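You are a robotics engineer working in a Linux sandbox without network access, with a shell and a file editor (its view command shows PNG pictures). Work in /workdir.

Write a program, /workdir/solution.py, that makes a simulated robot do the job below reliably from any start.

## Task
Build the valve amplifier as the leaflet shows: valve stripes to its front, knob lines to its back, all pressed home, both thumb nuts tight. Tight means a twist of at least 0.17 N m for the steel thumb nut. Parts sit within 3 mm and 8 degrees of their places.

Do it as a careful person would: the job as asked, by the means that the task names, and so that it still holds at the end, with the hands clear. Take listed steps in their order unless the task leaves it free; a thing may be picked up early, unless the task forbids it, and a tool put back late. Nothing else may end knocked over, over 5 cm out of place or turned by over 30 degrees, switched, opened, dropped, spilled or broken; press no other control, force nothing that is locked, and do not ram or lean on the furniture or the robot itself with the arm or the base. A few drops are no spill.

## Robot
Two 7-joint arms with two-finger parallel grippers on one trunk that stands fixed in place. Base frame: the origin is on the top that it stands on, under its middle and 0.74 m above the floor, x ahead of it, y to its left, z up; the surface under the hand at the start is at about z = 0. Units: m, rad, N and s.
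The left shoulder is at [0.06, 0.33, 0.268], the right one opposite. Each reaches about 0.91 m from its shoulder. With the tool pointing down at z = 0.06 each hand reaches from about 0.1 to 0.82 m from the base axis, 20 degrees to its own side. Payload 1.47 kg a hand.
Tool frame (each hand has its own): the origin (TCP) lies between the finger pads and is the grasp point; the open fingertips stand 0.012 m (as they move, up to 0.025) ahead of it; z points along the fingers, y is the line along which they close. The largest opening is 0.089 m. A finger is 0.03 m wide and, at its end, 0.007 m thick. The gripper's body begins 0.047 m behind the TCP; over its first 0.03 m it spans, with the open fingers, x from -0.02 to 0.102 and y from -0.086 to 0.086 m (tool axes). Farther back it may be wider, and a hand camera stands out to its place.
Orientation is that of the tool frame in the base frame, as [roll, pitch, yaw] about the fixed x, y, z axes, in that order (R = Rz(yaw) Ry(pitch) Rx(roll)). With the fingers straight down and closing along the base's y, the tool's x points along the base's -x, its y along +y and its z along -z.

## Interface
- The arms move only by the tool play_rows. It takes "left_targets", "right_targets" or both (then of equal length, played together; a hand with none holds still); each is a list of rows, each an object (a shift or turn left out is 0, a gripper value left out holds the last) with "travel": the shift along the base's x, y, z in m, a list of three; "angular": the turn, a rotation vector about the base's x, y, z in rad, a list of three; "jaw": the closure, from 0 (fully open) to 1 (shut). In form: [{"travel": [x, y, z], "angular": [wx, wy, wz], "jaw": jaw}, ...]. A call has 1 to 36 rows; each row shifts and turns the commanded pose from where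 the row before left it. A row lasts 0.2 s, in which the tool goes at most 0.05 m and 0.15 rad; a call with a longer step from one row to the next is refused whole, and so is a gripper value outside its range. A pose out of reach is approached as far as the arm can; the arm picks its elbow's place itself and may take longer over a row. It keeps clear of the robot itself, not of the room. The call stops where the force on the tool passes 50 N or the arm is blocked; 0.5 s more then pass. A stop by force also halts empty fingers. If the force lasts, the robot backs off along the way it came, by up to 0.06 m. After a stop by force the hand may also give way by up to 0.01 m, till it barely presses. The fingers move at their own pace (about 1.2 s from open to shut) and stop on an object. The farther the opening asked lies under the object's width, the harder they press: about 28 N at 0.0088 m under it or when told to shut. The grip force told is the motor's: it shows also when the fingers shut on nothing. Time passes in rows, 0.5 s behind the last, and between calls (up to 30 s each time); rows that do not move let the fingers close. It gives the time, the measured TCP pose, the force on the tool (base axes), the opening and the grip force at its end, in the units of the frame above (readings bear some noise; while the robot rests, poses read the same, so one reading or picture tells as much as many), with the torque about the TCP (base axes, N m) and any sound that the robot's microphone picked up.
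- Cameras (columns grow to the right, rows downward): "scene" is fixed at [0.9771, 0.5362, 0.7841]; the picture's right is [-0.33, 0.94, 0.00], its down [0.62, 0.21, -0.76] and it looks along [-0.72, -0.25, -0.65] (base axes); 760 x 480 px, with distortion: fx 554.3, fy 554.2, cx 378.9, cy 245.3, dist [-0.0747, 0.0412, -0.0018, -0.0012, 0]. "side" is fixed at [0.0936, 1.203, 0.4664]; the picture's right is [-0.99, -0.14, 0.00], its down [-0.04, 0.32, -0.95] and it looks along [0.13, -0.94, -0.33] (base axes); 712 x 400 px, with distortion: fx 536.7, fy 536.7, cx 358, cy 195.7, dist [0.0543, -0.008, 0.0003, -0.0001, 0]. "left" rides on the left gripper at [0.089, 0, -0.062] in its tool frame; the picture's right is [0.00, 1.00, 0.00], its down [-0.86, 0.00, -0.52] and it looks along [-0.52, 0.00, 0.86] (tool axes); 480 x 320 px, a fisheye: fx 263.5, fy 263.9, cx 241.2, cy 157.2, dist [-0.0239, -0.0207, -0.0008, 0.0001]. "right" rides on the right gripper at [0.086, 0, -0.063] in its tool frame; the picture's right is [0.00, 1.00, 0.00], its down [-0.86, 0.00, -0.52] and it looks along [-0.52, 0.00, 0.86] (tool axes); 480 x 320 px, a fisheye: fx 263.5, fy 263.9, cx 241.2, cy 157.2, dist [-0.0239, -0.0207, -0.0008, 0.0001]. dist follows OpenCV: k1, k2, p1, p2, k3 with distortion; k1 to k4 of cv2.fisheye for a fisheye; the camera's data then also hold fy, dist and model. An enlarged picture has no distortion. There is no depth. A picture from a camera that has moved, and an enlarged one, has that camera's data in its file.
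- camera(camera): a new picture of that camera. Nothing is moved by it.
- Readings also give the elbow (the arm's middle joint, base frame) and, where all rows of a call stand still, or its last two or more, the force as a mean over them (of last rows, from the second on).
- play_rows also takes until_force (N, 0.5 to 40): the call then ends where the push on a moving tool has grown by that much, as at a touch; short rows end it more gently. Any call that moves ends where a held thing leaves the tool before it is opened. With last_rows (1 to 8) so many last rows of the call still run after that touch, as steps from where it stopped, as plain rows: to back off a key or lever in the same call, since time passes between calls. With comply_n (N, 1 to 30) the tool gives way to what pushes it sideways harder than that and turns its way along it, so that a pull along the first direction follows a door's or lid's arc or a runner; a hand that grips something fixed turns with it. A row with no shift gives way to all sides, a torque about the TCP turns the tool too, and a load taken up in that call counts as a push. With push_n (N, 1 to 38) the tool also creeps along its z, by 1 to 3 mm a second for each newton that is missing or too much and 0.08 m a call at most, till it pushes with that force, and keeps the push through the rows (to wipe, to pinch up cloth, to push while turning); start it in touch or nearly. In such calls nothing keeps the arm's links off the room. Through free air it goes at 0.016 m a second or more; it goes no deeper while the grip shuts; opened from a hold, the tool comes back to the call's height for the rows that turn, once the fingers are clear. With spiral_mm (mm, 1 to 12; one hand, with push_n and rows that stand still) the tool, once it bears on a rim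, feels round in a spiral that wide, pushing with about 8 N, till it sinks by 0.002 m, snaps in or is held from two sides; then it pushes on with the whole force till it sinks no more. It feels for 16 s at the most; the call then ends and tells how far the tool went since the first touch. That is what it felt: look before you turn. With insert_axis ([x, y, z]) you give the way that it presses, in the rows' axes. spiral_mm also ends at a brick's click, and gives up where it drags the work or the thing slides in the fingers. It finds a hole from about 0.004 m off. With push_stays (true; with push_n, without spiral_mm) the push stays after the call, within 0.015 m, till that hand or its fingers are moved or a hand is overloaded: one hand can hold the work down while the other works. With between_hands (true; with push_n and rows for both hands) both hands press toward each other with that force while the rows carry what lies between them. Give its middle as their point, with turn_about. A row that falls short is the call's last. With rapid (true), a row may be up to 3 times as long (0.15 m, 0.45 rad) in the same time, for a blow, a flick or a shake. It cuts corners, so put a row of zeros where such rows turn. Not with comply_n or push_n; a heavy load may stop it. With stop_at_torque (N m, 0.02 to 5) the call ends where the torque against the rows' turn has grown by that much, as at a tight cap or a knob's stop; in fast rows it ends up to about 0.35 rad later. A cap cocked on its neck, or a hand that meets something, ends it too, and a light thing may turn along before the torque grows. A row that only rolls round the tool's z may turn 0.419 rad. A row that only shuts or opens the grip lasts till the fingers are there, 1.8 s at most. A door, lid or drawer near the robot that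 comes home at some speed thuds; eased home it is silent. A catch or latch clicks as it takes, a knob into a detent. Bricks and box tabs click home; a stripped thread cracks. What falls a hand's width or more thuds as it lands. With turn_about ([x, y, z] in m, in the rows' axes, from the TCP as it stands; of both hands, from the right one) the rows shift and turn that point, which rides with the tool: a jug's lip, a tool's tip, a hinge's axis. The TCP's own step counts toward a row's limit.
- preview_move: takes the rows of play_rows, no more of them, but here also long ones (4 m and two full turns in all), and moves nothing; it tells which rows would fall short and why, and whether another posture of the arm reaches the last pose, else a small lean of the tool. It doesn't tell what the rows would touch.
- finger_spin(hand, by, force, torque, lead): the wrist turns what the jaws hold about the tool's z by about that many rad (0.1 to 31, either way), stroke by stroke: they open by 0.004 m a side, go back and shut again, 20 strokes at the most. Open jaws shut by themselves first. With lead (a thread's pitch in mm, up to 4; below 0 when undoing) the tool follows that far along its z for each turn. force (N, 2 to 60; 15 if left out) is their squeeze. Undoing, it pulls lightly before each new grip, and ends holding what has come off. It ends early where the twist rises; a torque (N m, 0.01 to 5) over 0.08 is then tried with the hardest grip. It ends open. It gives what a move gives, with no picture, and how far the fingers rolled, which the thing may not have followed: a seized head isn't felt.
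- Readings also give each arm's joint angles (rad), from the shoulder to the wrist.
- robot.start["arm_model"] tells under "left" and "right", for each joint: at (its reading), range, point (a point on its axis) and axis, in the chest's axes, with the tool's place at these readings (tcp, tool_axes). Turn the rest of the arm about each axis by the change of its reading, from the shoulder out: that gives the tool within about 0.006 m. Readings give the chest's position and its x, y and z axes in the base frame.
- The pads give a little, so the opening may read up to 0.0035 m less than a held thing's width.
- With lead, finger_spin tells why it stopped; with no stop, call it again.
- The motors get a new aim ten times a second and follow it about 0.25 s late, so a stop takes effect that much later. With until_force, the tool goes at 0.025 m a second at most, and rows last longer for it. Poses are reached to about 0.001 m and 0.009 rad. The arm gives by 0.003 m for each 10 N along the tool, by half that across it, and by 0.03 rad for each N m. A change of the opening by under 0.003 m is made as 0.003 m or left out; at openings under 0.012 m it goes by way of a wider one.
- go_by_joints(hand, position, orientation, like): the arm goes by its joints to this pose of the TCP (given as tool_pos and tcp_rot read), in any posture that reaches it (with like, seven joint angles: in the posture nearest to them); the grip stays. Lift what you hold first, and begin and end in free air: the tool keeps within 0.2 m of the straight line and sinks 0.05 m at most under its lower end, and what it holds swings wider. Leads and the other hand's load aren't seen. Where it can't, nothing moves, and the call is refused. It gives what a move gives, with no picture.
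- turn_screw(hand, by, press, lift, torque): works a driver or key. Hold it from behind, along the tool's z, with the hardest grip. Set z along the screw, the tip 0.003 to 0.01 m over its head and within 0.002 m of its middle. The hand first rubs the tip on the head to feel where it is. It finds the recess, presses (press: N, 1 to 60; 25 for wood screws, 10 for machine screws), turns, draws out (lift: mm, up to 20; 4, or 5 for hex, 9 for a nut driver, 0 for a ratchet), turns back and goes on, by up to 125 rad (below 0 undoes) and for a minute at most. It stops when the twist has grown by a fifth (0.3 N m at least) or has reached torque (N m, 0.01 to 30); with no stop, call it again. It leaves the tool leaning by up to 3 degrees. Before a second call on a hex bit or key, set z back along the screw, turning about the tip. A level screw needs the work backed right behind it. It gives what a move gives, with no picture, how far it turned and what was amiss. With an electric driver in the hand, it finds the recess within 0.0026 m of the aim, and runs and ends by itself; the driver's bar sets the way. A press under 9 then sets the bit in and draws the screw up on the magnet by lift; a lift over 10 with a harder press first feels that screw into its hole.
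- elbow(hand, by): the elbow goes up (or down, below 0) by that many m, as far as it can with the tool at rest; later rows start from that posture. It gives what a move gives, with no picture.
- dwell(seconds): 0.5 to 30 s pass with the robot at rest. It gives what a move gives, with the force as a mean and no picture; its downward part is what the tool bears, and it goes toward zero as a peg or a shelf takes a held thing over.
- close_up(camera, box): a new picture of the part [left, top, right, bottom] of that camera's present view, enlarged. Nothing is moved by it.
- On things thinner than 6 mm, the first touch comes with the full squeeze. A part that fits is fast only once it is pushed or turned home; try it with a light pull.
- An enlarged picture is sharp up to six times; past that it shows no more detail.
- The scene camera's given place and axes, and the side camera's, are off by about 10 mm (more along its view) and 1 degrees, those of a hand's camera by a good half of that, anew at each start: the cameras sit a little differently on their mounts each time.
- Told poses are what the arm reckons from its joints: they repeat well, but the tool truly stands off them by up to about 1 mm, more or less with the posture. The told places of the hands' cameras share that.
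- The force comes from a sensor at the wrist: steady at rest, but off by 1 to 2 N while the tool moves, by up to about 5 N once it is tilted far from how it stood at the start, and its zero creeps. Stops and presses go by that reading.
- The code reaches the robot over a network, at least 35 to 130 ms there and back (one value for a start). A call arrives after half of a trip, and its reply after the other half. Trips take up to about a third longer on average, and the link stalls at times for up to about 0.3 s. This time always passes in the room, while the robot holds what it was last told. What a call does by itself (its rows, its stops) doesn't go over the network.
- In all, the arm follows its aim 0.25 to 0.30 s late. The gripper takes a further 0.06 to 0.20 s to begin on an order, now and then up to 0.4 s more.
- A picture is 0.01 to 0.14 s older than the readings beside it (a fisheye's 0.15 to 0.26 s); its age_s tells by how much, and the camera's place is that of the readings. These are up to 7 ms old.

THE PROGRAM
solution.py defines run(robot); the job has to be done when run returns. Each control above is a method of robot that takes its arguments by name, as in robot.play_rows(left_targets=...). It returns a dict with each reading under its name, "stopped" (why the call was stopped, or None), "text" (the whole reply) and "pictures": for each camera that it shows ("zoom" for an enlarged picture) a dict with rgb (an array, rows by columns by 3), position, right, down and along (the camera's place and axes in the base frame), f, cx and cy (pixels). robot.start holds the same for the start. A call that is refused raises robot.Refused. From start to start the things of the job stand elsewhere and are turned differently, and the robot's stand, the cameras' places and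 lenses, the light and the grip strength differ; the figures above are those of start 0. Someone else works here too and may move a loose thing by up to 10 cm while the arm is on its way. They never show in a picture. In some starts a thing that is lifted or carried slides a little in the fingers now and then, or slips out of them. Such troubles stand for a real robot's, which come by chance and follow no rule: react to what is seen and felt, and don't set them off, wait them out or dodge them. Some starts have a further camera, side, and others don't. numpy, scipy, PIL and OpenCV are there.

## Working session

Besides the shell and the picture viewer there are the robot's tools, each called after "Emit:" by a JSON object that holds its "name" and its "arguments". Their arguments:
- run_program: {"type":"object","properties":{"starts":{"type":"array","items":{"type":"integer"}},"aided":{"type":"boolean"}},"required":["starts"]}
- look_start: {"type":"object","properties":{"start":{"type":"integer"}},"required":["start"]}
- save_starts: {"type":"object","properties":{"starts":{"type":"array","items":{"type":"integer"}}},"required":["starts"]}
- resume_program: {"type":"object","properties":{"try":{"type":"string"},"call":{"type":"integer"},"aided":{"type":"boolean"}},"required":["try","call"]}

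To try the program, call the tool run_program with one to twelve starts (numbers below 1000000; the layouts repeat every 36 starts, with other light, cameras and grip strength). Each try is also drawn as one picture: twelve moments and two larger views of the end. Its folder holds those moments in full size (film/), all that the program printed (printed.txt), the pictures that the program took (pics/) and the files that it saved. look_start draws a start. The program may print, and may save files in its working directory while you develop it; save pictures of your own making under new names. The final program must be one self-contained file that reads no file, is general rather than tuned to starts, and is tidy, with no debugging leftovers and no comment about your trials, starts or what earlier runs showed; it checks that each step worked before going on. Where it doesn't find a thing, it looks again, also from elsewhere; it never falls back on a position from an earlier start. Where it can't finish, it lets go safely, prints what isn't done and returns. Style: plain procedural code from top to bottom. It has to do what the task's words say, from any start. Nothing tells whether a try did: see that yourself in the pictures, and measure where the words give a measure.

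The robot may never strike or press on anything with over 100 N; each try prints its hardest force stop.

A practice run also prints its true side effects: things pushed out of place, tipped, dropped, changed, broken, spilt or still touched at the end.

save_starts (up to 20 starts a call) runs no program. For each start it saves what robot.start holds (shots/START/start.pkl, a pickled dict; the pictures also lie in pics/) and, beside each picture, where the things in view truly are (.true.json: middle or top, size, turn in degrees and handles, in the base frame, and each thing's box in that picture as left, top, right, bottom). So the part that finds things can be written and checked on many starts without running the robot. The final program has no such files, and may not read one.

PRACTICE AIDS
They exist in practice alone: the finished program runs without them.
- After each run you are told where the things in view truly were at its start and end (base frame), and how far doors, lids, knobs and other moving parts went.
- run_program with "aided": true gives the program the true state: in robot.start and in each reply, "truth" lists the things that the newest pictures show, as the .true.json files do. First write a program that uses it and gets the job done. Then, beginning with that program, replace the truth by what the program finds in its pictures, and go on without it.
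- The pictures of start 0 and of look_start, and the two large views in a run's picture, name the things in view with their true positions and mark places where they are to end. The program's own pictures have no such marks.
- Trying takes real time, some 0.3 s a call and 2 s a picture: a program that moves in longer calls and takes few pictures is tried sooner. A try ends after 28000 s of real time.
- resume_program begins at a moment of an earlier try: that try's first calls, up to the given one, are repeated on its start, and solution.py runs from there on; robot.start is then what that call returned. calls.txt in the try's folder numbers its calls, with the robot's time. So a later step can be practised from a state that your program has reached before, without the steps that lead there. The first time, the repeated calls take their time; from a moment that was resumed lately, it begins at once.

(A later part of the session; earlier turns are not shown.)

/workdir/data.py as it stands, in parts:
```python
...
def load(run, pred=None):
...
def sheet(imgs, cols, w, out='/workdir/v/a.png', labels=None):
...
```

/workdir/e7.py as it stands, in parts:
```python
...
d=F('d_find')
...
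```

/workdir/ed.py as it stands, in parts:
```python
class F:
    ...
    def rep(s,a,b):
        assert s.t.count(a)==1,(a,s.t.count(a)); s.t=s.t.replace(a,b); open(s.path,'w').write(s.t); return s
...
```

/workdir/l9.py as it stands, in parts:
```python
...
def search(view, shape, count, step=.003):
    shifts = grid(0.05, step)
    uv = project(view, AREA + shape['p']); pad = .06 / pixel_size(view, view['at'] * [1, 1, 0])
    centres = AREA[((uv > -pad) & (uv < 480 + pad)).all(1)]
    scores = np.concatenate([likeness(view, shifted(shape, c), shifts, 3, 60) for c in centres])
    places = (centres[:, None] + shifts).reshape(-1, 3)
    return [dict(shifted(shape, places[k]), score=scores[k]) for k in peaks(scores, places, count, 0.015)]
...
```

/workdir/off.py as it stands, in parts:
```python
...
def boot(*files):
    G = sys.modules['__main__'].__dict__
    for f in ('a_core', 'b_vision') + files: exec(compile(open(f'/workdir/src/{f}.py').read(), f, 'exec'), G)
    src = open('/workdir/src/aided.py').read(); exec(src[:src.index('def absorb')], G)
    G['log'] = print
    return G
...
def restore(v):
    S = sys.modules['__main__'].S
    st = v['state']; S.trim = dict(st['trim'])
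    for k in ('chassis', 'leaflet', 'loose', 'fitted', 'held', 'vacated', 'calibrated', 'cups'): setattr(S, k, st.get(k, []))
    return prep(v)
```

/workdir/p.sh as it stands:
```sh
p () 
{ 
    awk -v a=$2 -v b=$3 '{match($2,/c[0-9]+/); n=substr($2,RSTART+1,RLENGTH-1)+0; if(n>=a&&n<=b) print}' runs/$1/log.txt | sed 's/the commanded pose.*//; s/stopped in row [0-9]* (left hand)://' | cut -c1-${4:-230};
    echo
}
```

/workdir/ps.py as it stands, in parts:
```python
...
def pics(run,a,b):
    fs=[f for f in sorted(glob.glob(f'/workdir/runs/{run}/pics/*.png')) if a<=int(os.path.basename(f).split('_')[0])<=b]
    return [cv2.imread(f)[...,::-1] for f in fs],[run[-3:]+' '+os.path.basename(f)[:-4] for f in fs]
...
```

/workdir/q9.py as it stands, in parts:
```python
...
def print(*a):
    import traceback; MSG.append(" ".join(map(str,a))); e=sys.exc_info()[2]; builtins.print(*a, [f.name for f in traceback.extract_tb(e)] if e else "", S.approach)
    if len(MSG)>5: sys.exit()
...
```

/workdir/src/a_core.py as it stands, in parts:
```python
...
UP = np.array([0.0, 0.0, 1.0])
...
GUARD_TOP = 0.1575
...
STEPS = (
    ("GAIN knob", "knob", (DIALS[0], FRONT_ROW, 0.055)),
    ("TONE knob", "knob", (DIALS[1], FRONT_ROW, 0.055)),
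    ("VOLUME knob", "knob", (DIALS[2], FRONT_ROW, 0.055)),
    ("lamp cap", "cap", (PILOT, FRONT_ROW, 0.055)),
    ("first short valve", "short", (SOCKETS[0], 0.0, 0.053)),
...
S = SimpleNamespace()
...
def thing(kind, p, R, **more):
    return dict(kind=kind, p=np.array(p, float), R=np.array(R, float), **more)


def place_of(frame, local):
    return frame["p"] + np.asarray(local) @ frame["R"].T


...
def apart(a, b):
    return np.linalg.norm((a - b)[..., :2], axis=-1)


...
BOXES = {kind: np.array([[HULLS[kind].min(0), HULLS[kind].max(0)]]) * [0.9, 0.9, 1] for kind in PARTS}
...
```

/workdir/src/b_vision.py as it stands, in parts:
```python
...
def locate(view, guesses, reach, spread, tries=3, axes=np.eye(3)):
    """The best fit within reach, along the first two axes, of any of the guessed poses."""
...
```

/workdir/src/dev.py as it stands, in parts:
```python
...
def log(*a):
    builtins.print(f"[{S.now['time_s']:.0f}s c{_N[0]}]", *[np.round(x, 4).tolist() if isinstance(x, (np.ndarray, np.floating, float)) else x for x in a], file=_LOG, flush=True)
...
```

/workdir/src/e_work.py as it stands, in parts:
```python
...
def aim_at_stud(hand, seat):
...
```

```bash
cd /workdir; cat off.py; cat data.py | head -60; ls runs | tail -8; ls runs/029*/ | head -20; cat ed.py
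```

```text
"""offline harness: exec the sources, give helpers"""
import sys, time
from data import *
def boot(*files):
    G = sys.modules['__main__'].__dict__
    for f in ('a_core', 'b_vision') + files: exec(compile(open(f'/workdir/src/{f}.py').read(), f, 'exec'), G)
    src = open('/workdir/src/aided.py').read(); exec(src[:src.index('def absorb')], G)
    G['log'] = print
    return G
class Fake:
    class Refused(Exception): pass
    def __init__(s, run): s.start = start(run)
def draw(view, parts, G=None, col=(0, 255, 0), img=None):
    G = sys.modules['__main__'].__dict__
    img = view['rgb'].copy() if img is None else img
    for p in parts:
        e = G['visible_edges'](view, p)
        if len(e):
            for u, v in G['project'](view, G['place_of'](p, e[:, 0])): img[int(round(v)), int(round(u))] = col
    return img
def prep(v, T=None):
    G = sys.modules['__main__'].__dict__
    v['cache'] = {}
    if 'opening' in v: v['screens'] = [(v['tool'], G['finger_boxes'](v['opening']))]
    return G['retrimmed'](v, T[v['run'], v['hand']]) if T else v
RUNS = [f'015_start{s}' for s in (36, 38, 39, 42, 43, 51, 52, 55, 57, 60, 62, 70)]

RUNS2 = [f'017_start{s}' for s in (72, 74, 75, 77, 78, 88)]
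def restore(v):
    S = sys.modules['__main__'].S
    st = v['state']; S.trim = dict(st['trim'])
    for k in ('chassis', 'leaflet', 'loose', 'fitted', 'held', 'vacated', 'calibrated', 'cups'): setattr(S, k, st.get(k, []))
    return prep(v)
import pickle, glob, cv2, numpy as np
def load(run, pred=None):
    out = []
    with open(f'/workdir/runs/{run}/pics.pkl', 'rb') as f:
        while True:
            try: d = pickle.load(f)
            except Exception: break
            if pred is None or pred(d):
                d['rgb'] = cv2.imdecode(d['rgb'], 1); d['run'] = run; out.append(d)
    return out
def start(run): return pickle.load(open(f'/workdir/runs/{run}/start.pkl', 'rb'))
def sheet(imgs, cols, w, out='/workdir/v/a.png', labels=None):
    T = []
    for i, im in enumerate(imgs):
        im = cv2.resize(im, (w, int(round(w * im.shape[0] / im.shape[1]))), interpolation=cv2.INTER_AREA if im.shape[1] > w else cv2.INTER_CUBIC)
        if labels is not None:
            im = im.copy()
            for j, l in enumerate(str(labels[i]).split('\n')):
                cv2.putText(im, l, (2, 11 + 12 * j), 0, .38, (0, 0, 0), 3); cv2.putText(im, l, (2, 11 + 12 * j), 0, .38, (255, 255, 0), 1)
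        T.append(im)
    h = max(t.shape[0] for t in T); rows = (len(T) + cols - 1) // cols
    M = np.zeros((rows * h, cols * w, 3), np.uint8)
    for i, t in enumerate(T): M[i // cols * h:i // cols * h + t.shape[0], i % cols * w:i % cols * w + w] = t
    cv2.imwrite(out, M[..., ::-1])
029_start267
029_start268
029_start269
029_start271
029_start273
029_start274
029_start276
029_start280
runs/029_start259/:
calls.txt
film
film.png
log.txt
pics
pics.pkl
printed.txt
solution.py
start.pkl

runs/029_start260/:
calls.txt
film
film.png
log.txt
pics
pics.pkl
printed.txt
solution.py
class F:
    def __init__(s,name): s.path='/workdir/src/'+name+'.py'; s.t=open(s.path).read()
    def rep(s,a,b):
        assert s.t.count(a)==1,(a,s.t.count(a)); s.t=s.t.replace(a,b); open(s.path,'w').write(s.t); return s
    def fn(s,name,new):
        import re
        m=re.search(r'^def '+name+r'\(.*?(?=^\S(?<!\))|\Z)',s.t,re.S|re.M); a=m.start()
        m2=re.compile(r'\n\n\n(?=\S)|\Z').search(s.t,a); tail=s.t[m2.start():]
        s.t=s.t[:a]+new.strip('\n')+(tail if tail else '\n') if new else s.t[:a]+tail[3:]
        open(s.path,'w').write(s.t); return s
```

```bash
cd /workdir; cat > u1.py <<'EOF'
from off import *
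G=boot('c_shapes','d_find','e_work')
import os
runs=sorted(r for r in os.listdir('runs') if r[:3] in('026','028','029'))
for run in runs:
    if not os.path.exists(f'runs/{run}/pics.pkl'): continue
    V=load(run,lambda d: d['stack'][-1:]==['aim_at_stud'] or (d['stack'][-1:]==['recheck_chassis'] and any(h and h['kind']=='nut' for h in d['state']['held'].values())))
    prev=None
    for v in V:
        v=restore(v)
        if v['stack'][-1]=='recheck_chassis': prev=S.chassis; continue
        hand=v['hand']
        seat=min((s[2] for s in STEPS if s[1]=='nut'),key=lambda s: apart(place_of(S.chassis,s),v['at']+0*UP) if 0 else apart(place_of(S.chassis,s),v['tool']['p']))
        load_=S.held[hand]; c=dict(load_,p=place_of(v['tool'],load_['p']),R=v['tool']['R']@load_['R'])
        v['screens'].append((c,BOXES['nut']))
        out=[]
        for ch,reach in((S.chassis,.004),(prev,.004),(prev,.006)):
            stud=thing('stud',place_of(ch,[*seat[:2],GUARD_TOP]),np.eye(3))
            seen=locate(v,[stud],reach,[.002,.002,0,0,0,0])
            out.append((seen['p'],seen['score'],stud['p']))
        ref=out[2][0]
        print(run,v['call'],' | '.join('%.2f d%s from%s'%(s,((p-ref)*1000)[:2].round(1),((q-ref)*1000)[:2].round(1)) for p,s,q in out))
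EOF
OMP_NUM_THREADS=1 python u1.py
```

```text
026_start239 594 0.44 d[ 0. -0.] from[ 0.1 -0.9] | 0.41 d[ 0. -0.] from[ 0.6 -1.3] | 0.43 d[0. 0.] from[ 0.6 -1.3]
026_start241 417 0.39 d[-0.  0.] from[-0.4  0.4] | 0.38 d[-0. -0.] from[-0.5  0.5] | 0.39 d[0. 0.] from[-0.5  0.5]
026_start242 667 0.39 d[ 0. -0.] from[-3.4  2.6] | 0.41 d[-0.  0.] from[-3.1  2.4] | 0.40 d[0. 0.] from[-3.1  2.4]
026_start243 509 0.36 d[-3.2  0.7] from[-4.7 -0. ] | 0.29 d[-4.  -0.5] from[-6.3  0.1] | 0.32 d[0. 0.] from[-6.3  0.1]
028_start251 372 0.46 d[0. 0.] from[-1.1 -0.1] | 0.46 d[-0. -0.] from[-1.3  0. ] | 0.46 d[0. 0.] from[-1.3  0. ]
028_start251 397 0.50 d[-0.  0.] from[-0.5 -0.2] | 0.49 d[-0. -0.] from[1.1 0.2] | 0.49 d[0. 0.] from[1.1 0.2]
028_start252 559 0.00 d[-1.3  0.7] from[-1.3  0.7] | 0.00 d[0. 0.] from[0. 0.] | 0.00 d[0. 0.] from[0. 0.]
028_start252 586 0.52 d[-0. -0.] from[-0.8  0.2] | 0.52 d[-0. -0.] from[-1.5  0.4] | 0.52 d[0. 0.] from[-1.5  0.4]
028_start252 652 0.51 d[-0. -0.] from[0.9 0.3] | 0.52 d[-0. -0.] from[1.7 0. ] | 0.51 d[0. 0.] from[1.7 0. ]
028_start257 395 0.59 d[-0.  0.] from[-0.5 -0. ] | 0.59 d[-0.  0.] from[-0.8 -0.1] | 0.58 d[0. 0.] from[-0.8 -0.1]
028_start257 421 0.58 d[-0. -0.] from[-0.4  0.3] | 0.57 d[-0. -0.] from[-0.  -0.1] | 0.57 d[0. 0.] from[-0.  -0.1]
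028_start258 347 0.48 d[-0. -0.] from[-0.3  0.6] | 0.48 d[-0.  0.] from[-0.4  0.9] | 0.48 d[0. 0.] from[-0.4  0.9]
028_start258 371 0.52 d[ 0. -0.] from[-0.6  0. ] | 0.52 d[ 0. -0.] from[-0.4 -0.4] | 0.51 d[0. 0.] from[-0.4 -0.4]
029_start259 362 0.47 d[-0. -0.] from[0.5 0.5] | 0.47 d[-0.  0.] from[1.  0.1] | 0.46 d[0. 0.] from[1.  0.1]
029_start259 384 0.58 d[ 0. -0.] from[4.7 0.5] | 0.58 d[-0.  0.] from[-0.4  0. ] | 0.58 d[0. 0.] from[-0.4  0. ]
029_start260 330 0.47 d[0. 0.] from[-0.5  0.5] | 0.48 d[ 0. -0.] from[-1.3  0.8] | 0.48 d[0. 0.] from[-1.3  0.8]
029_start260 354 0.47 d[ 0. -0.] from[1. 0.] | 0.47 d[ 0. -0.] from[ 1.4 -0.4] | 0.47 d[0. 0.] from[ 1.4 -0.4]
029_start262 392 0.48 d[-0.  0.] from[-0.5 -0.2] | 0.49 d[-0.  0.] from[-1.1  0.1] | 0.48 d[0. 0.] from[-1.1  0.1]
029_start262 414 0.47 d[-0.  0.] from[0.7 0.4] | 0.48 d[-0.  0.] from[1.1 0.4] | 0.47 d[0. 0.] from[1.1 0.4]
029_start263 327 0.46 d[-0. -0.] from[-0.3  0.6] | 0.46 d[-0. -0.] from[-0.9  0.3] | 0.46 d[0. 0.] from[-0.9  0.3]
029_start263 445 0.45 d[0. 0.] from[ 1.  -0.4] | 0.47 d[-0.  -0.1] from[ 1.3 -0.5] | 0.45 d[0. 0.] from[ 1.3 -0.5]
029_start267 352 0.48 d[ 0.1 -0. ] from[ 0.1 -0. ] | 0.48 d[ 0.1 -0. ] from[0.1 0. ] | 0.47 d[0. 0.] from[0.1 0. ]
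029_start267 375 0.46 d[ 0. -0.] from[-0.4 -0. ] | 0.46 d[ 0. -0.] from[-0.3 -0.5] | 0.46 d[0. 0.] from[-0.3 -0.5]
029_start268 477 0.50 d[-0. -0.] from[-0.2  0.7] | 0.51 d[-0. -0.] from[-0.   0.4] | 0.51 d[0. 0.] from[-0.   0.4]
029_start268 499 0.54 d[-0.  0.] from[ 0.3 -0.4] | 0.54 d[-0. -0.] from[ 0.7 -1.1] | 0.54 d[0. 0.] from[ 0.7 -1.1]
029_start269 387 0.43 d[ 0. -0.] from[-0.4  0. ] | 0.43 d[0. 0.] from[-0.5  0.4] | 0.43 d[0. 0.] from[-0.5  0.4]
029_start269 411 0.47 d[-0.  0.] from[ 0.5 -0.6] | 0.47 d[0. 0.] from[ 0.9 -0.8] | 0.47 d[0. 0.] from[ 0.9 -0.8]
029_start271 378 0.47 d[-0. -0.] from[-0.4  0.4] | 0.48 d[-0. -0.] from[-0.2  0.4] | 0.47 d[0. 0.] from[-0.2  0.4]
029_start271 402 0.42 d[ 0.  -0.1] from[0.6 0.1] | 0.43 d[ 0. -0.] from[ 0.5 -0.4] | 0.42 d[0. 0.] from[ 0.5 -0.4]
029_start273 414 0.59 d[-0.  0.] from[-0.9  0.7] | 0.59 d[-0.  0.] from[ 2.2 -0.6] | 0.59 d[0. 0.] from[ 2.2 -0.6]
029_start273 436 0.59 d[0. 0.] from[-1.   0.8] | 0.59 d[-0.  0.] from[-3.4  1.4] | 0.59 d[0. 0.] from[-3.4  1.4]
029_start274 347 0.44 d[-0. -0.] from[-0.2  0.6] | 0.44 d[ 0. -0.] from[ 1.6 -0.1] | 0.45 d[0. 0.] from[ 1.6 -0.1]
029_start274 372 0.60 d[-0. -0.] from[-1.6  0.4] | 0.59 d[-0. -0.] from[-2.5 -0.1] | 0.60 d[0. 0.] from[-2.5 -0.1]
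029_start276 398 0.30 d[-9.2  0.3] from[-7.4 -1.4] | 0.53 d[-0. -0.] from[-1.4 -0.3] | 0.50 d[0. 0.] from[-1.4 -0.3]
029_start276 402 0.19 d[-3.5 -0.2] from[-7.2 -1.3] | 0.20 d[-8.6  0.2] from[-7.2 -1.3] | 0.53 d[0. 0.] from[-7.2 -1.3]
029_start276 413 0.23 d[-8.7  0.4] from[-7.2 -1.3] | 0.22 d[-8.7  0.4] from[-7.2 -1.4] | 0.53 d[0. 0.] from[-7.2 -1.4]
029_start276 422 0.46 d[0. 0.] from[-3.8  1. ] | 0.46 d[0.  0.1] from[-3.4  0.7] | 0.46 d[0. 0.] from[-3.4  0.7]
029_start276 447 0.44 d[-0.  0.] from[-0.8  0.9] | 0.45 d[-0.  0.] from[0.9 0.6] | 0.45 d[0. 0.] from[0.9 0.6]
029_start280 334 0.43 d[ 0.  -0.7] from[-0.1 -0.1] | 0.42 d[ 0. -0.] from[-0.2 -0.1] | 0.40 d[0. 0.] from[-0.2 -0.1]
029_start280 357 0.50 d[0. 0.] from[-0.6 -0.2] | 0.49 d[-0.1 -0.8] from[-0.4 -0.5] | 0.50 d[0. 0.] from[-0.4 -0.5]
```

```bash
cd /workdir; source p.sh; grep -n "c50[5-9]\]\|c51[0-9]\]" runs/026_start243/log.txt | cut -c1-220; p 026_start243 507 510 380; grep -n "CONVINCING =" src/*.py
```

```text
493:[1000s c505]  . take/rise l [0.2961, -0.031, 0.0559] F [1.0, 0.7, -0.8] w 0.0248 q3,7 0.049 0.136 
494:[1004s c506]  . lower_onto/travel l [0.2627, 0.3654, 0.2187] F [1.0, 0.3, -0.9] w 0.0248 q3,7 -0.333 0.497 
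495:[1004s c507] LOAD nut sc 0.00/0.00 at [0.2616, 0.3646, 0.1982] yaw -90 tilt 0 ERR [0.6, -0.4, 0.2] yaw 42.3 truetilt 0 in tool [-1.3474, 0.2559, 29.0387]
496:[1004s c508] CHASSIS chassis sc 0.72/0.40 at [0.2636, 0.22, 0.0] yaw -90 tilt 0 ERR [1.6, -0.0, -0.0] yaw 0.2 truetilt 0
497:[1007s c510]  . lower_onto/lower_onto l [0.2664, 0.3672, 0.203] F [1.2, 0.3, -0.4] w 0.0248 q3,7 -0.354 0.492 
498:[1009s c511]  . lower_onto/feel_along l [0.2667, 0.3671, 0.1977] F [1.5, 0.5, 0.2] w 0.0248 q3,7 -0.358 0.492  TOUCH; 
499:[1009s c512] LOAD nut sc 0.00/0.00 at [0.2654, 0.3663, 0.1773] yaw -90 tilt 0 ERR [0.4, -0.7, -0.7] yaw 42.3 truetilt 0 in tool [-1.5412, 0.2265, 28.9079]
500:[1011s c513]  . sinks_to/feel_along l [0.267, 0.3671, 0.1977] F [0.6, 0.1, 0.6] w 0.0248 q3,7 -0.358 0.49  TOUCH; 
501:[1019s c514]  . lower_onto/sinks_to l [0.2633, 0.3653, 0.1929] F [1.2, -0.6, 0.4] w 0.0248 q3,7 -0.349 0.485 the left went: [-0.0037, -0.0016, -0.0049]  it sank and bears again, or is held from two sides; 
502:[1020s c515]  . let_go/set_fingers l [0.2632, 0.3653, 0.1928] F [1.4, 0.0, -0.1] w 0.0341 q3,7 -0.349 0.485 
503:[1021s c516]  . inspect_seat/rise l [0.2629, 0.3655, 0.2315] F [1.1, 0.3, -0.1] w 0.0341 q3,7 -0.307 0.482 
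504:[1022s c517]  . inspect_seat/rest l [0.2629, 0.3655, 0.2311] F [1.1, 0.2, -0.2] w 0.0341 q3,7 -0.309 0.48 
505:[1022s c518] SEAT nut sc 0.49/0.43 at [0.2643, 0.3653, 0.1735] yaw -90 tilt 2 ERR [2.3, 0.3, 1.5] yaw 44.2 truetilt 0 MISS [0.4, -0.1, 1.0] skew -0.0
506:[1022s c518] DONE left thumb nut 
507:[1022s c518] END cpu 213.563 real 2094.1258
[1004s c507] LOAD nut sc 0.00/0.00 at [0.2616, 0.3646, 0.1982] yaw -90 tilt 0 ERR [0.6, -0.4, 0.2] yaw 42.3 truetilt 0 in tool [-1.3474, 0.2559, 29.0387]
[1004s c508] CHASSIS chassis sc 0.72/0.40 at [0.2636, 0.22, 0.0] yaw -90 tilt 0 ERR [1.6, -0.0, -0.0] yaw 0.2 truetilt 0
[1007s c510]  . lower_onto/lower_onto l [0.2664, 0.3672, 0.203] F [1.2, 0.3, -0.4] w 0.0248 q3,7 -0.354 0.492 

src/d_find.py:10:CONVINCING = 0.32
```

View /workdir/v/a.png

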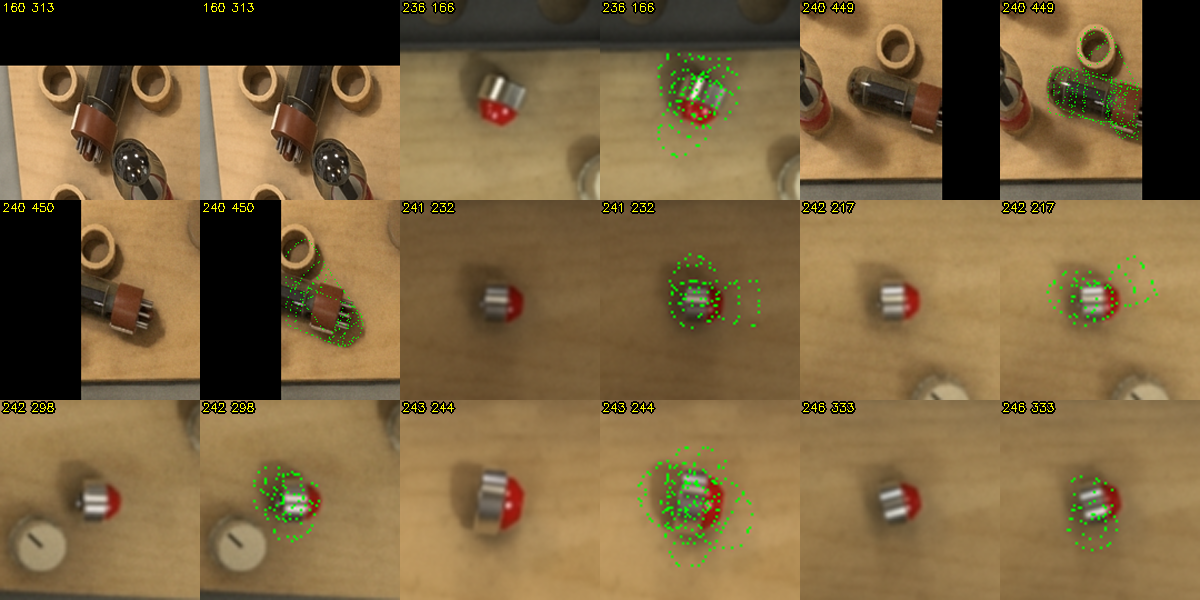

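```bash
cd /workdir; cat > u2.py <<'EOF'
from off import *
G=boot('c_shapes','d_find','e_work')
ims=[];L=[]
for run,calls in (('026_start243',(508,509)),('029_start276',(397,398)),('028_start252',(559,)),('029_start280',(334,))):
    for v in load(run,lambda d:d['call'] in calls):
        ims.append(v['rgb']);L.append(f"{run} {v['call']}")
sheet(ims,3,400,labels=L)
EOF
python u2.py
```

```text
(no output)
```

View /workdir/v/a.png

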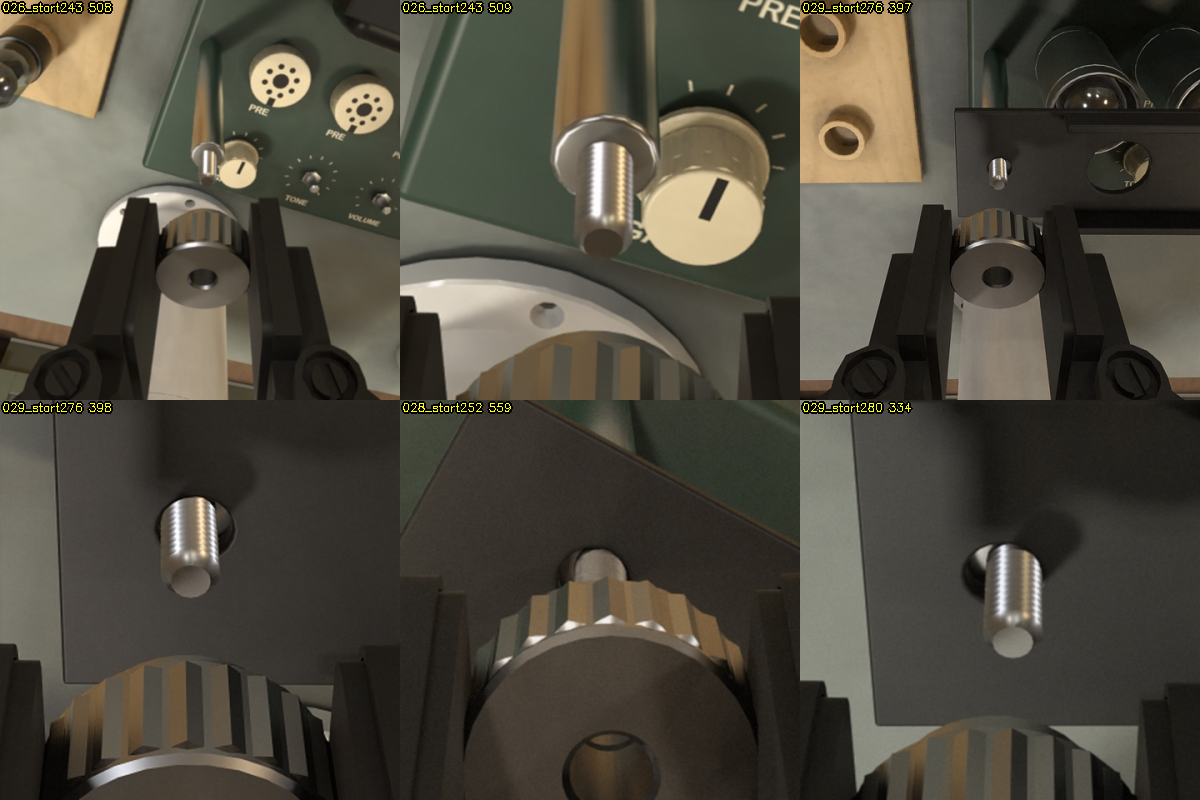

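```bash
cd /workdir; cp -r src old/src_029; python - <<'EOF'
from ed import F
F('e_work').rep('''        S.chassis = chassis if kind != "guard" else S.chassis
        if kind == "nut":
            aim_at_stud(hand, seat)
''','''        if kind == "nut":
            aim_at_stud(hand, seat)
        elif kind != "guard":
            S.chassis = chassis
''').rep("seen = locate(view, [stud], 0.004,","seen = locate(view, [stud], 0.006,")
EOF
python - <<'EOF'
import re,glob
for f in sorted(glob.glob('/workdir/runs/02[89]_*/log.txt')):
    for l in open(f):
        m=re.search(r'CHASSIS chassis sc (\S+) .*ERR \[(\S+), (\S+), .*yaw (\S+) true',l)
        if m and (max(abs(float(m[2])),abs(float(m[3])))>2.2 or abs(float(m[4]))>0.8): print(f.split('/')[3],l.strip()[:150])
        if 'CHASSIS nothing' in l: print(f.split('/')[3],l.strip())
EOF
```

```text
028_start251 [622s c321] CHASSIS nothing
028_start251 [665s c344] CHASSIS nothing
028_start252 [340s c188] CHASSIS nothing
028_start252 [494s c269] CHASSIS nothing
028_start252 [526s c288] CHASSIS nothing
028_start252 [569s c311] CHASSIS nothing
028_start257 [666s c364] CHASSIS nothing
028_start258 [493s c272] CHASSIS nothing
028_start258 [575s c317] CHASSIS nothing
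028_start258 [595s c330] CHASSIS chassis sc 0.84/0.00 at [0.2913, 0.1933, 0.0] yaw -107 tilt 0 ERR [-0.7, -4.7, -0.0] yaw -0.5 truetilt 0
029_start259 [618s c311] CHASSIS nothing
029_start259 [662s c334] CHASSIS nothing
029_start259 [889s c383] CHASSIS chassis sc 0.60/0.01 at [0.2953, 0.1905, 0.0] yaw -85 tilt 0 ERR [5.3, 0.5, -0.0] yaw -0.6 truetilt 0
029_start260 [476s c260] CHASSIS nothing
029_start260 [509s c279] CHASSIS nothing
029_start260 [551s c302] CHASSIS nothing
029_start262 [675s c333] CHASSIS nothing
029_start262 [720s c358] CHASSIS nothing
029_start262 [744s c372] CHASSIS chassis sc 0.83/0.00 at [0.3137, 0.2068, -0.0] yaw -88 tilt 0 ERR [-1.3, -5.2, -0.0] yaw 0.6 truetilt 0
029_start263 [354s c184] CHASSIS nothing
029_start263 [390s c205] CHASSIS nothing
029_start263 [579s c299] CHASSIS nothing
029_start263 [599s c310] CHASSIS chassis sc 0.80/0.00 at [0.2612, 0.2119, 0.0] yaw -96 tilt 0 ERR [-0.8, -5.1, -0.0] yaw 0.4 truetilt 0
029_start267 [594s c321] CHASSIS nothing
029_start268 [782s c375] CHASSIS nothing
029_start268 [930s c449] CHASSIS nothing
029_start269 [627s c317] CHASSIS nothing
029_start269 [702s c359] CHASSIS nothing
029_start271 [595s c307] CHASSIS nothing
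029_start271 [627s c326] CHASSIS nothing
029_start271 [671s c350] CHASSIS nothing
029_start273 [224s c99] CHASSIS chassis sc 0.83/0.19 at [0.2841, 0.1928, -0.0] yaw -102 tilt 0 ERR [-0.9, -1.2, -0.0] yaw -1.0 truetilt 0
029_start273 [241s c111] CHASSIS chassis sc 0.78/0.17 at [0.2841, 0.1924, -0.0] yaw -102 tilt 0 ERR [-0.9, -1.6, -0.0] yaw -1.0 truetilt 0
029_start273 [261s c122] CHASSIS chassis sc 0.77/0.23 at [0.2848, 0.1926, 0.0] yaw -102 tilt 0 ERR [-0.2, -1.4, -0.0] yaw -1.1 truetilt 0
029_start273 [272s c130] CHASSIS chassis sc 0.71/0.19 at [0.285, 0.1926, 0.0] yaw -102 tilt 0 ERR [-0.0, -1.4, -0.0] yaw -1.1 truetilt 0
029_start273 [294s c141] CHASSIS chassis sc 0.81/0.15 at [0.2851, 0.1922, 0.0] yaw -102 tilt 0 ERR [0.1, -1.8, -0.0] yaw -1.1 truetilt 0
029_start273 [310s c153] CHASSIS chassis sc 0.79/0.16 at [0.2852, 0.1921, 0.0] yaw -102 tilt 0 ERR [0.2, -1.9, -0.0] yaw -1.1 truetilt 0
029_start273 [332s c164] CHASSIS chassis sc 0.74/0.20 at [0.2864, 0.1918, 0.0] yaw -102 tilt 0 ERR [1.4, -2.2, -0.0] yaw -1.1 truetilt 0
029_start273 [346s c173] CHASSIS chassis sc 0.66/0.17 at [0.2865, 0.1921, 0.0] yaw -102 tilt 0 ERR [1.5, -1.9, -0.0] yaw -1.1 truetilt 0
029_start273 [379s c187] CHASSIS chassis sc 0.86/0.21 at [0.2842, 0.1935, 0.0] yaw -102 tilt 0 ERR [-0.8, -0.5, -0.0] yaw -1.0 truetilt 0
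029_start273 [392s c195] CHASSIS chassis sc 0.55/0.18 at [0.2842, 0.1935, 0.0] yaw -102 tilt 0 ERR [-0.8, -0.5, -0.0] yaw -1.1 truetilt 0
029_start273 [399s c199] CHASSIS chassis sc 0.43/0.19 at [0.2844, 0.1937, 0.0] yaw -102 tilt 0 ERR [-0.6, -0.3, -0.0] yaw -1.1 truetilt 0
029_start273 [404s c203] CHASSIS chassis sc 0.48/0.22 at [0.2844, 0.1935, 0.0] yaw -102 tilt 0 ERR [-0.6, -0.5, -0.0] yaw -1.2 truetilt 0
029_start273 [424s c214] CHASSIS chassis sc 0.76/0.11 at [0.2848, 0.1933, 0.0] yaw -102 tilt 0 ERR [-0.2, -0.7, -0.0] yaw -1.2 truetilt 0
029_start273 [436s c222] CHASSIS chassis sc 0.46/0.15 at [0.2851, 0.1933, 0.0] yaw -102 tilt 0 ERR [0.1, -0.7, -0.0] yaw -1.1 truetilt 0
029_start273 [538s c270] CHASSIS chassis sc 0.60/0.04 at [0.2847, 0.1931, 0.0] yaw -102 tilt 0 ERR [-0.3, -0.9, -0.0] yaw -1.1 truetilt 0
029_start273 [633s c311] CHASSIS chassis sc 0.69/0.08 at [0.2852, 0.1935, 0.0] yaw -102 tilt 0 ERR [0.2, -0.5, -0.0] yaw -1.1 truetilt 0
029_start273 [671s c327] CHASSIS chassis sc 0.78/0.05 at [0.2859, 0.1933, 0.0] yaw -102 tilt 0 ERR [0.9, -0.7, -0.0] yaw -1.1 truetilt 0
029_start273 [683s c335] CHASSIS chassis sc 0.33/0.11 at [0.2856, 0.193, 0.0] yaw -102 tilt 0 ERR [0.6, -1.0, -0.0] yaw -1.2 truetilt 0
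029_start273 [708s c348] CHASSIS chassis sc 0.76/0.07 at [0.2865, 0.193, 0.0] yaw -102 tilt 0 ERR [1.5, -1.0, -0.0] yaw -1.1 truetilt 0
029_start273 [722s c358] CHASSIS chassis sc 0.41/0.12 at [0.2862, 0.1931, 0.0] yaw -102 tilt 0 ERR [1.2, -0.9, -0.0] yaw -1.0 truetilt 0
029_start273 [752s c373] CHASSIS chassis sc 0.69/0.07 at [0.2867, 0.1926, 0.0] yaw -102 tilt 0 ERR [1.7, -1.4, -0.0] yaw -1.0 truetilt 0
029_start273 [766s c383] CHASSIS nothing
029_start273 [784s c394] CHASSIS chassis sc 0.73/0.01 at [0.2863, 0.1926, 0.0] yaw -102 tilt 0 ERR [1.3, -1.4, -0.0] yaw -1.0 truetilt 0
029_start273 [817s c413] CHASSIS chassis sc 0.72/0.01 at [0.2837, 0.1939, 0.0] yaw -102 tilt 0 ERR [-1.3, -0.1, -0.0] yaw -1.0 truetilt 0
029_start273 [992s c435] CHASSIS chassis sc 0.56/0.03 at [0.2868, 0.1926, 0.0] yaw -102 tilt 0 ERR [1.8, -1.4, -0.0] yaw -1.0 truetilt 0
029_start274 [178s c92] CHASSIS chassis sc 0.79/0.18 at [0.2992, 0.1928, -0.0] yaw -104 tilt 0 ERR [-1.8, -0.2, -0.0] yaw -1.0 truetilt 0
029_start274 [188s c100] CHASSIS chassis sc 0.74/0.13 at [0.299, 0.1931, 0.0] yaw -104 tilt 0 ERR [-2.0, 0.1, -0.0] yaw -1.0 truetilt 0
029_start274 [209s c111] CHASSIS chassis sc 0.78/0.23 at [0.2993, 0.1928, 0.0] yaw -104 tilt 0 ERR [-1.7, -0.2, -0.0] yaw -1.0 truetilt 0
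029_start274 [221s c120] CHASSIS chassis sc 0.71/0.17 at [0.2993, 0.1928, 0.0] yaw -104 tilt 0 ERR [-1.7, -0.2, -0.0] yaw -1.0 truetilt 0
029_start274 [245s c132] CHASSIS chassis sc 0.81/0.23 at [0.2999, 0.193, -0.0] yaw -104 tilt 0 ERR [-1.1, 0.0, -0.0] yaw -1.0 truetilt 0
029_start274 [256s c140] CHASSIS chassis sc 0.73/0.16 at [0.2999, 0.1926, -0.0] yaw -104 tilt 0 ERR [-1.1, -0.4, -0.0] yaw -0.9 truetilt 0
029_start274 [280s c152] CHASSIS chassis sc 0.77/0.32 at [0.3008, 0.1926, -0.0] yaw -104 tilt 0 ERR [-0.2, -0.4, -0.0] yaw -0.9 truetilt 0
029_start274 [292s c160] CHASSIS chassis sc 0.75/0.28 at [0.3005, 0.1926, -0.0] yaw -104 tilt 0 ERR [-0.5, -0.4, -0.0] yaw -1.0 truetilt 0
029_start274 [325s c175] CHASSIS chassis sc 0.86/0.19 at [0.2992, 0.1936, -0.0] yaw -104 tilt 0 ERR [-1.8, 0.6, -0.0] yaw -1.0 truetilt 0
029_start274 [336s c183] CHASSIS chassis sc 0.53/0.18 at [0.2989, 0.1935, -0.0] yaw -104 tilt 0 ERR [-2.1, 0.5, -0.0] yaw -1.0 truetilt 0
029_start274 [344s c187] CHASSIS chassis sc 0.44/0.20 at [0.2991, 0.1934, -0.0] yaw -104 tilt 0 ERR [-1.9, 0.4, -0.0] yaw -1.1 truetilt 0
029_start274 [348s c191] CHASSIS chassis sc 0.47/0.21 at [0.2991, 0.1932, -0.0] yaw -104 tilt 0 ERR [-1.9, 0.2, -0.0] yaw -1.1 truetilt 0
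029_start274 [372s c204] CHASSIS chassis sc 0.83/0.21 at [0.2997, 0.193, -0.0] yaw -104 tilt 0 ERR [-1.3, 0.0, -0.0] yaw -1.0 truetilt 0
029_start274 [383s c212] CHASSIS chassis sc 0.54/0.20 at [0.2995, 0.1931, -0.0] yaw -104 tilt 0 ERR [-1.5, 0.1, -0.0] yaw -1.0 truetilt 0
029_start274 [407s c225] CHASSIS chassis sc 0.64/0.03 at [0.2994, 0.1934, -0.0] yaw -104 tilt 0 ERR [-1.6, 0.4, -0.0] yaw -1.0 truetilt 0
029_start274 [441s c241] CHASSIS chassis sc 0.77/0.10 at [0.2998, 0.1935, -0.0] yaw -104 tilt 0 ERR [-1.2, 0.5, -0.0] yaw -1.0 truetilt 0
029_start274 [480s c258] CHASSIS chassis sc 0.74/0.07 at [0.3, 0.1927, 0.0] yaw -104 tilt 0 ERR [-1.0, -0.3, -0.0] yaw -1.0 truetilt 0
029_start274 [492s c266] CHASSIS nothing
029_start274 [516s c279] CHASSIS chassis sc 0.73/0.08 at [0.3006, 0.1926, 0.0] yaw -104 tilt 0 ERR [-0.4, -0.4, -0.0] yaw -0.9 truetilt 0
029_start274 [531s c290] CHASSIS chassis sc 0.39/0.12 at [0.3002, 0.193, 0.0] yaw -104 tilt 0 ERR [-0.8, 0.0, -0.0] yaw -0.9 truetilt 0
029_start274 [561s c305] CHASSIS chassis sc 0.58/0.07 at [0.301, 0.1931, 0.0] yaw -104 tilt 0 ERR [-0.0, 0.1, -0.0] yaw -0.9 truetilt 0
029_start274 [574s c313] CHASSIS nothing
029_start274 [597s c327] CHASSIS chassis sc 0.74/0.00 at [0.301, 0.1931, 0.0] yaw -104 tilt 0 ERR [-0.0, 0.1, -0.0] yaw -0.9 truetilt 0
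029_start274 [632s c346] CHASSIS chassis sc 0.74/0.02 at [0.2992, 0.1938, 0.0] yaw -104 tilt 0 ERR [-1.8, 0.8, -0.0] yaw -0.9 truetilt 0
029_start274 [815s c371] CHASSIS chassis sc 0.51/0.03 at [0.3002, 0.1937, 0.0] yaw -104 tilt 0 ERR [-0.8, 0.7, -0.0] yaw -0.9 truetilt 0
029_start276 [404s c200] CHASSIS nothing
029_start276 [550s c275] CHASSIS nothing
029_start276 [761s c368] CHASSIS nothing
029_start276 [813s c397] CHASSIS chassis sc 0.58/0.00 at [0.2751, 0.2046, 0.0] yaw -91 tilt 0 ERR [-6.9, -0.4, -0.0] yaw -0.1 truetilt 0
029_start276 [815s c401] CHASSIS chassis sc 0.42/0.00 at [0.2751, 0.2045, 0.0] yaw -91 tilt 0 ERR [-6.9, -0.5, -0.0] yaw -0.1 truetilt 0
029_start276 [840s c412] CHASSIS chassis sc 0.37/0.00 at [0.2751, 0.2046, 0.0] yaw -91 tilt 0 ERR [-6.9, -0.4, -0.0] yaw -0.1 truetilt 0
029_start276 [843s c416] CHASSIS nothing
029_start276 [850s c421] CHASSIS chassis sc 0.42/0.00 at [0.2788, 0.2068, 0.0] yaw -91 tilt 0 ERR [-3.2, 1.8, -0.0] yaw -0.0 truetilt 0
029_start280 [518s c275] CHASSIS nothing
029_start280 [561s c298] CHASSIS nothing
```

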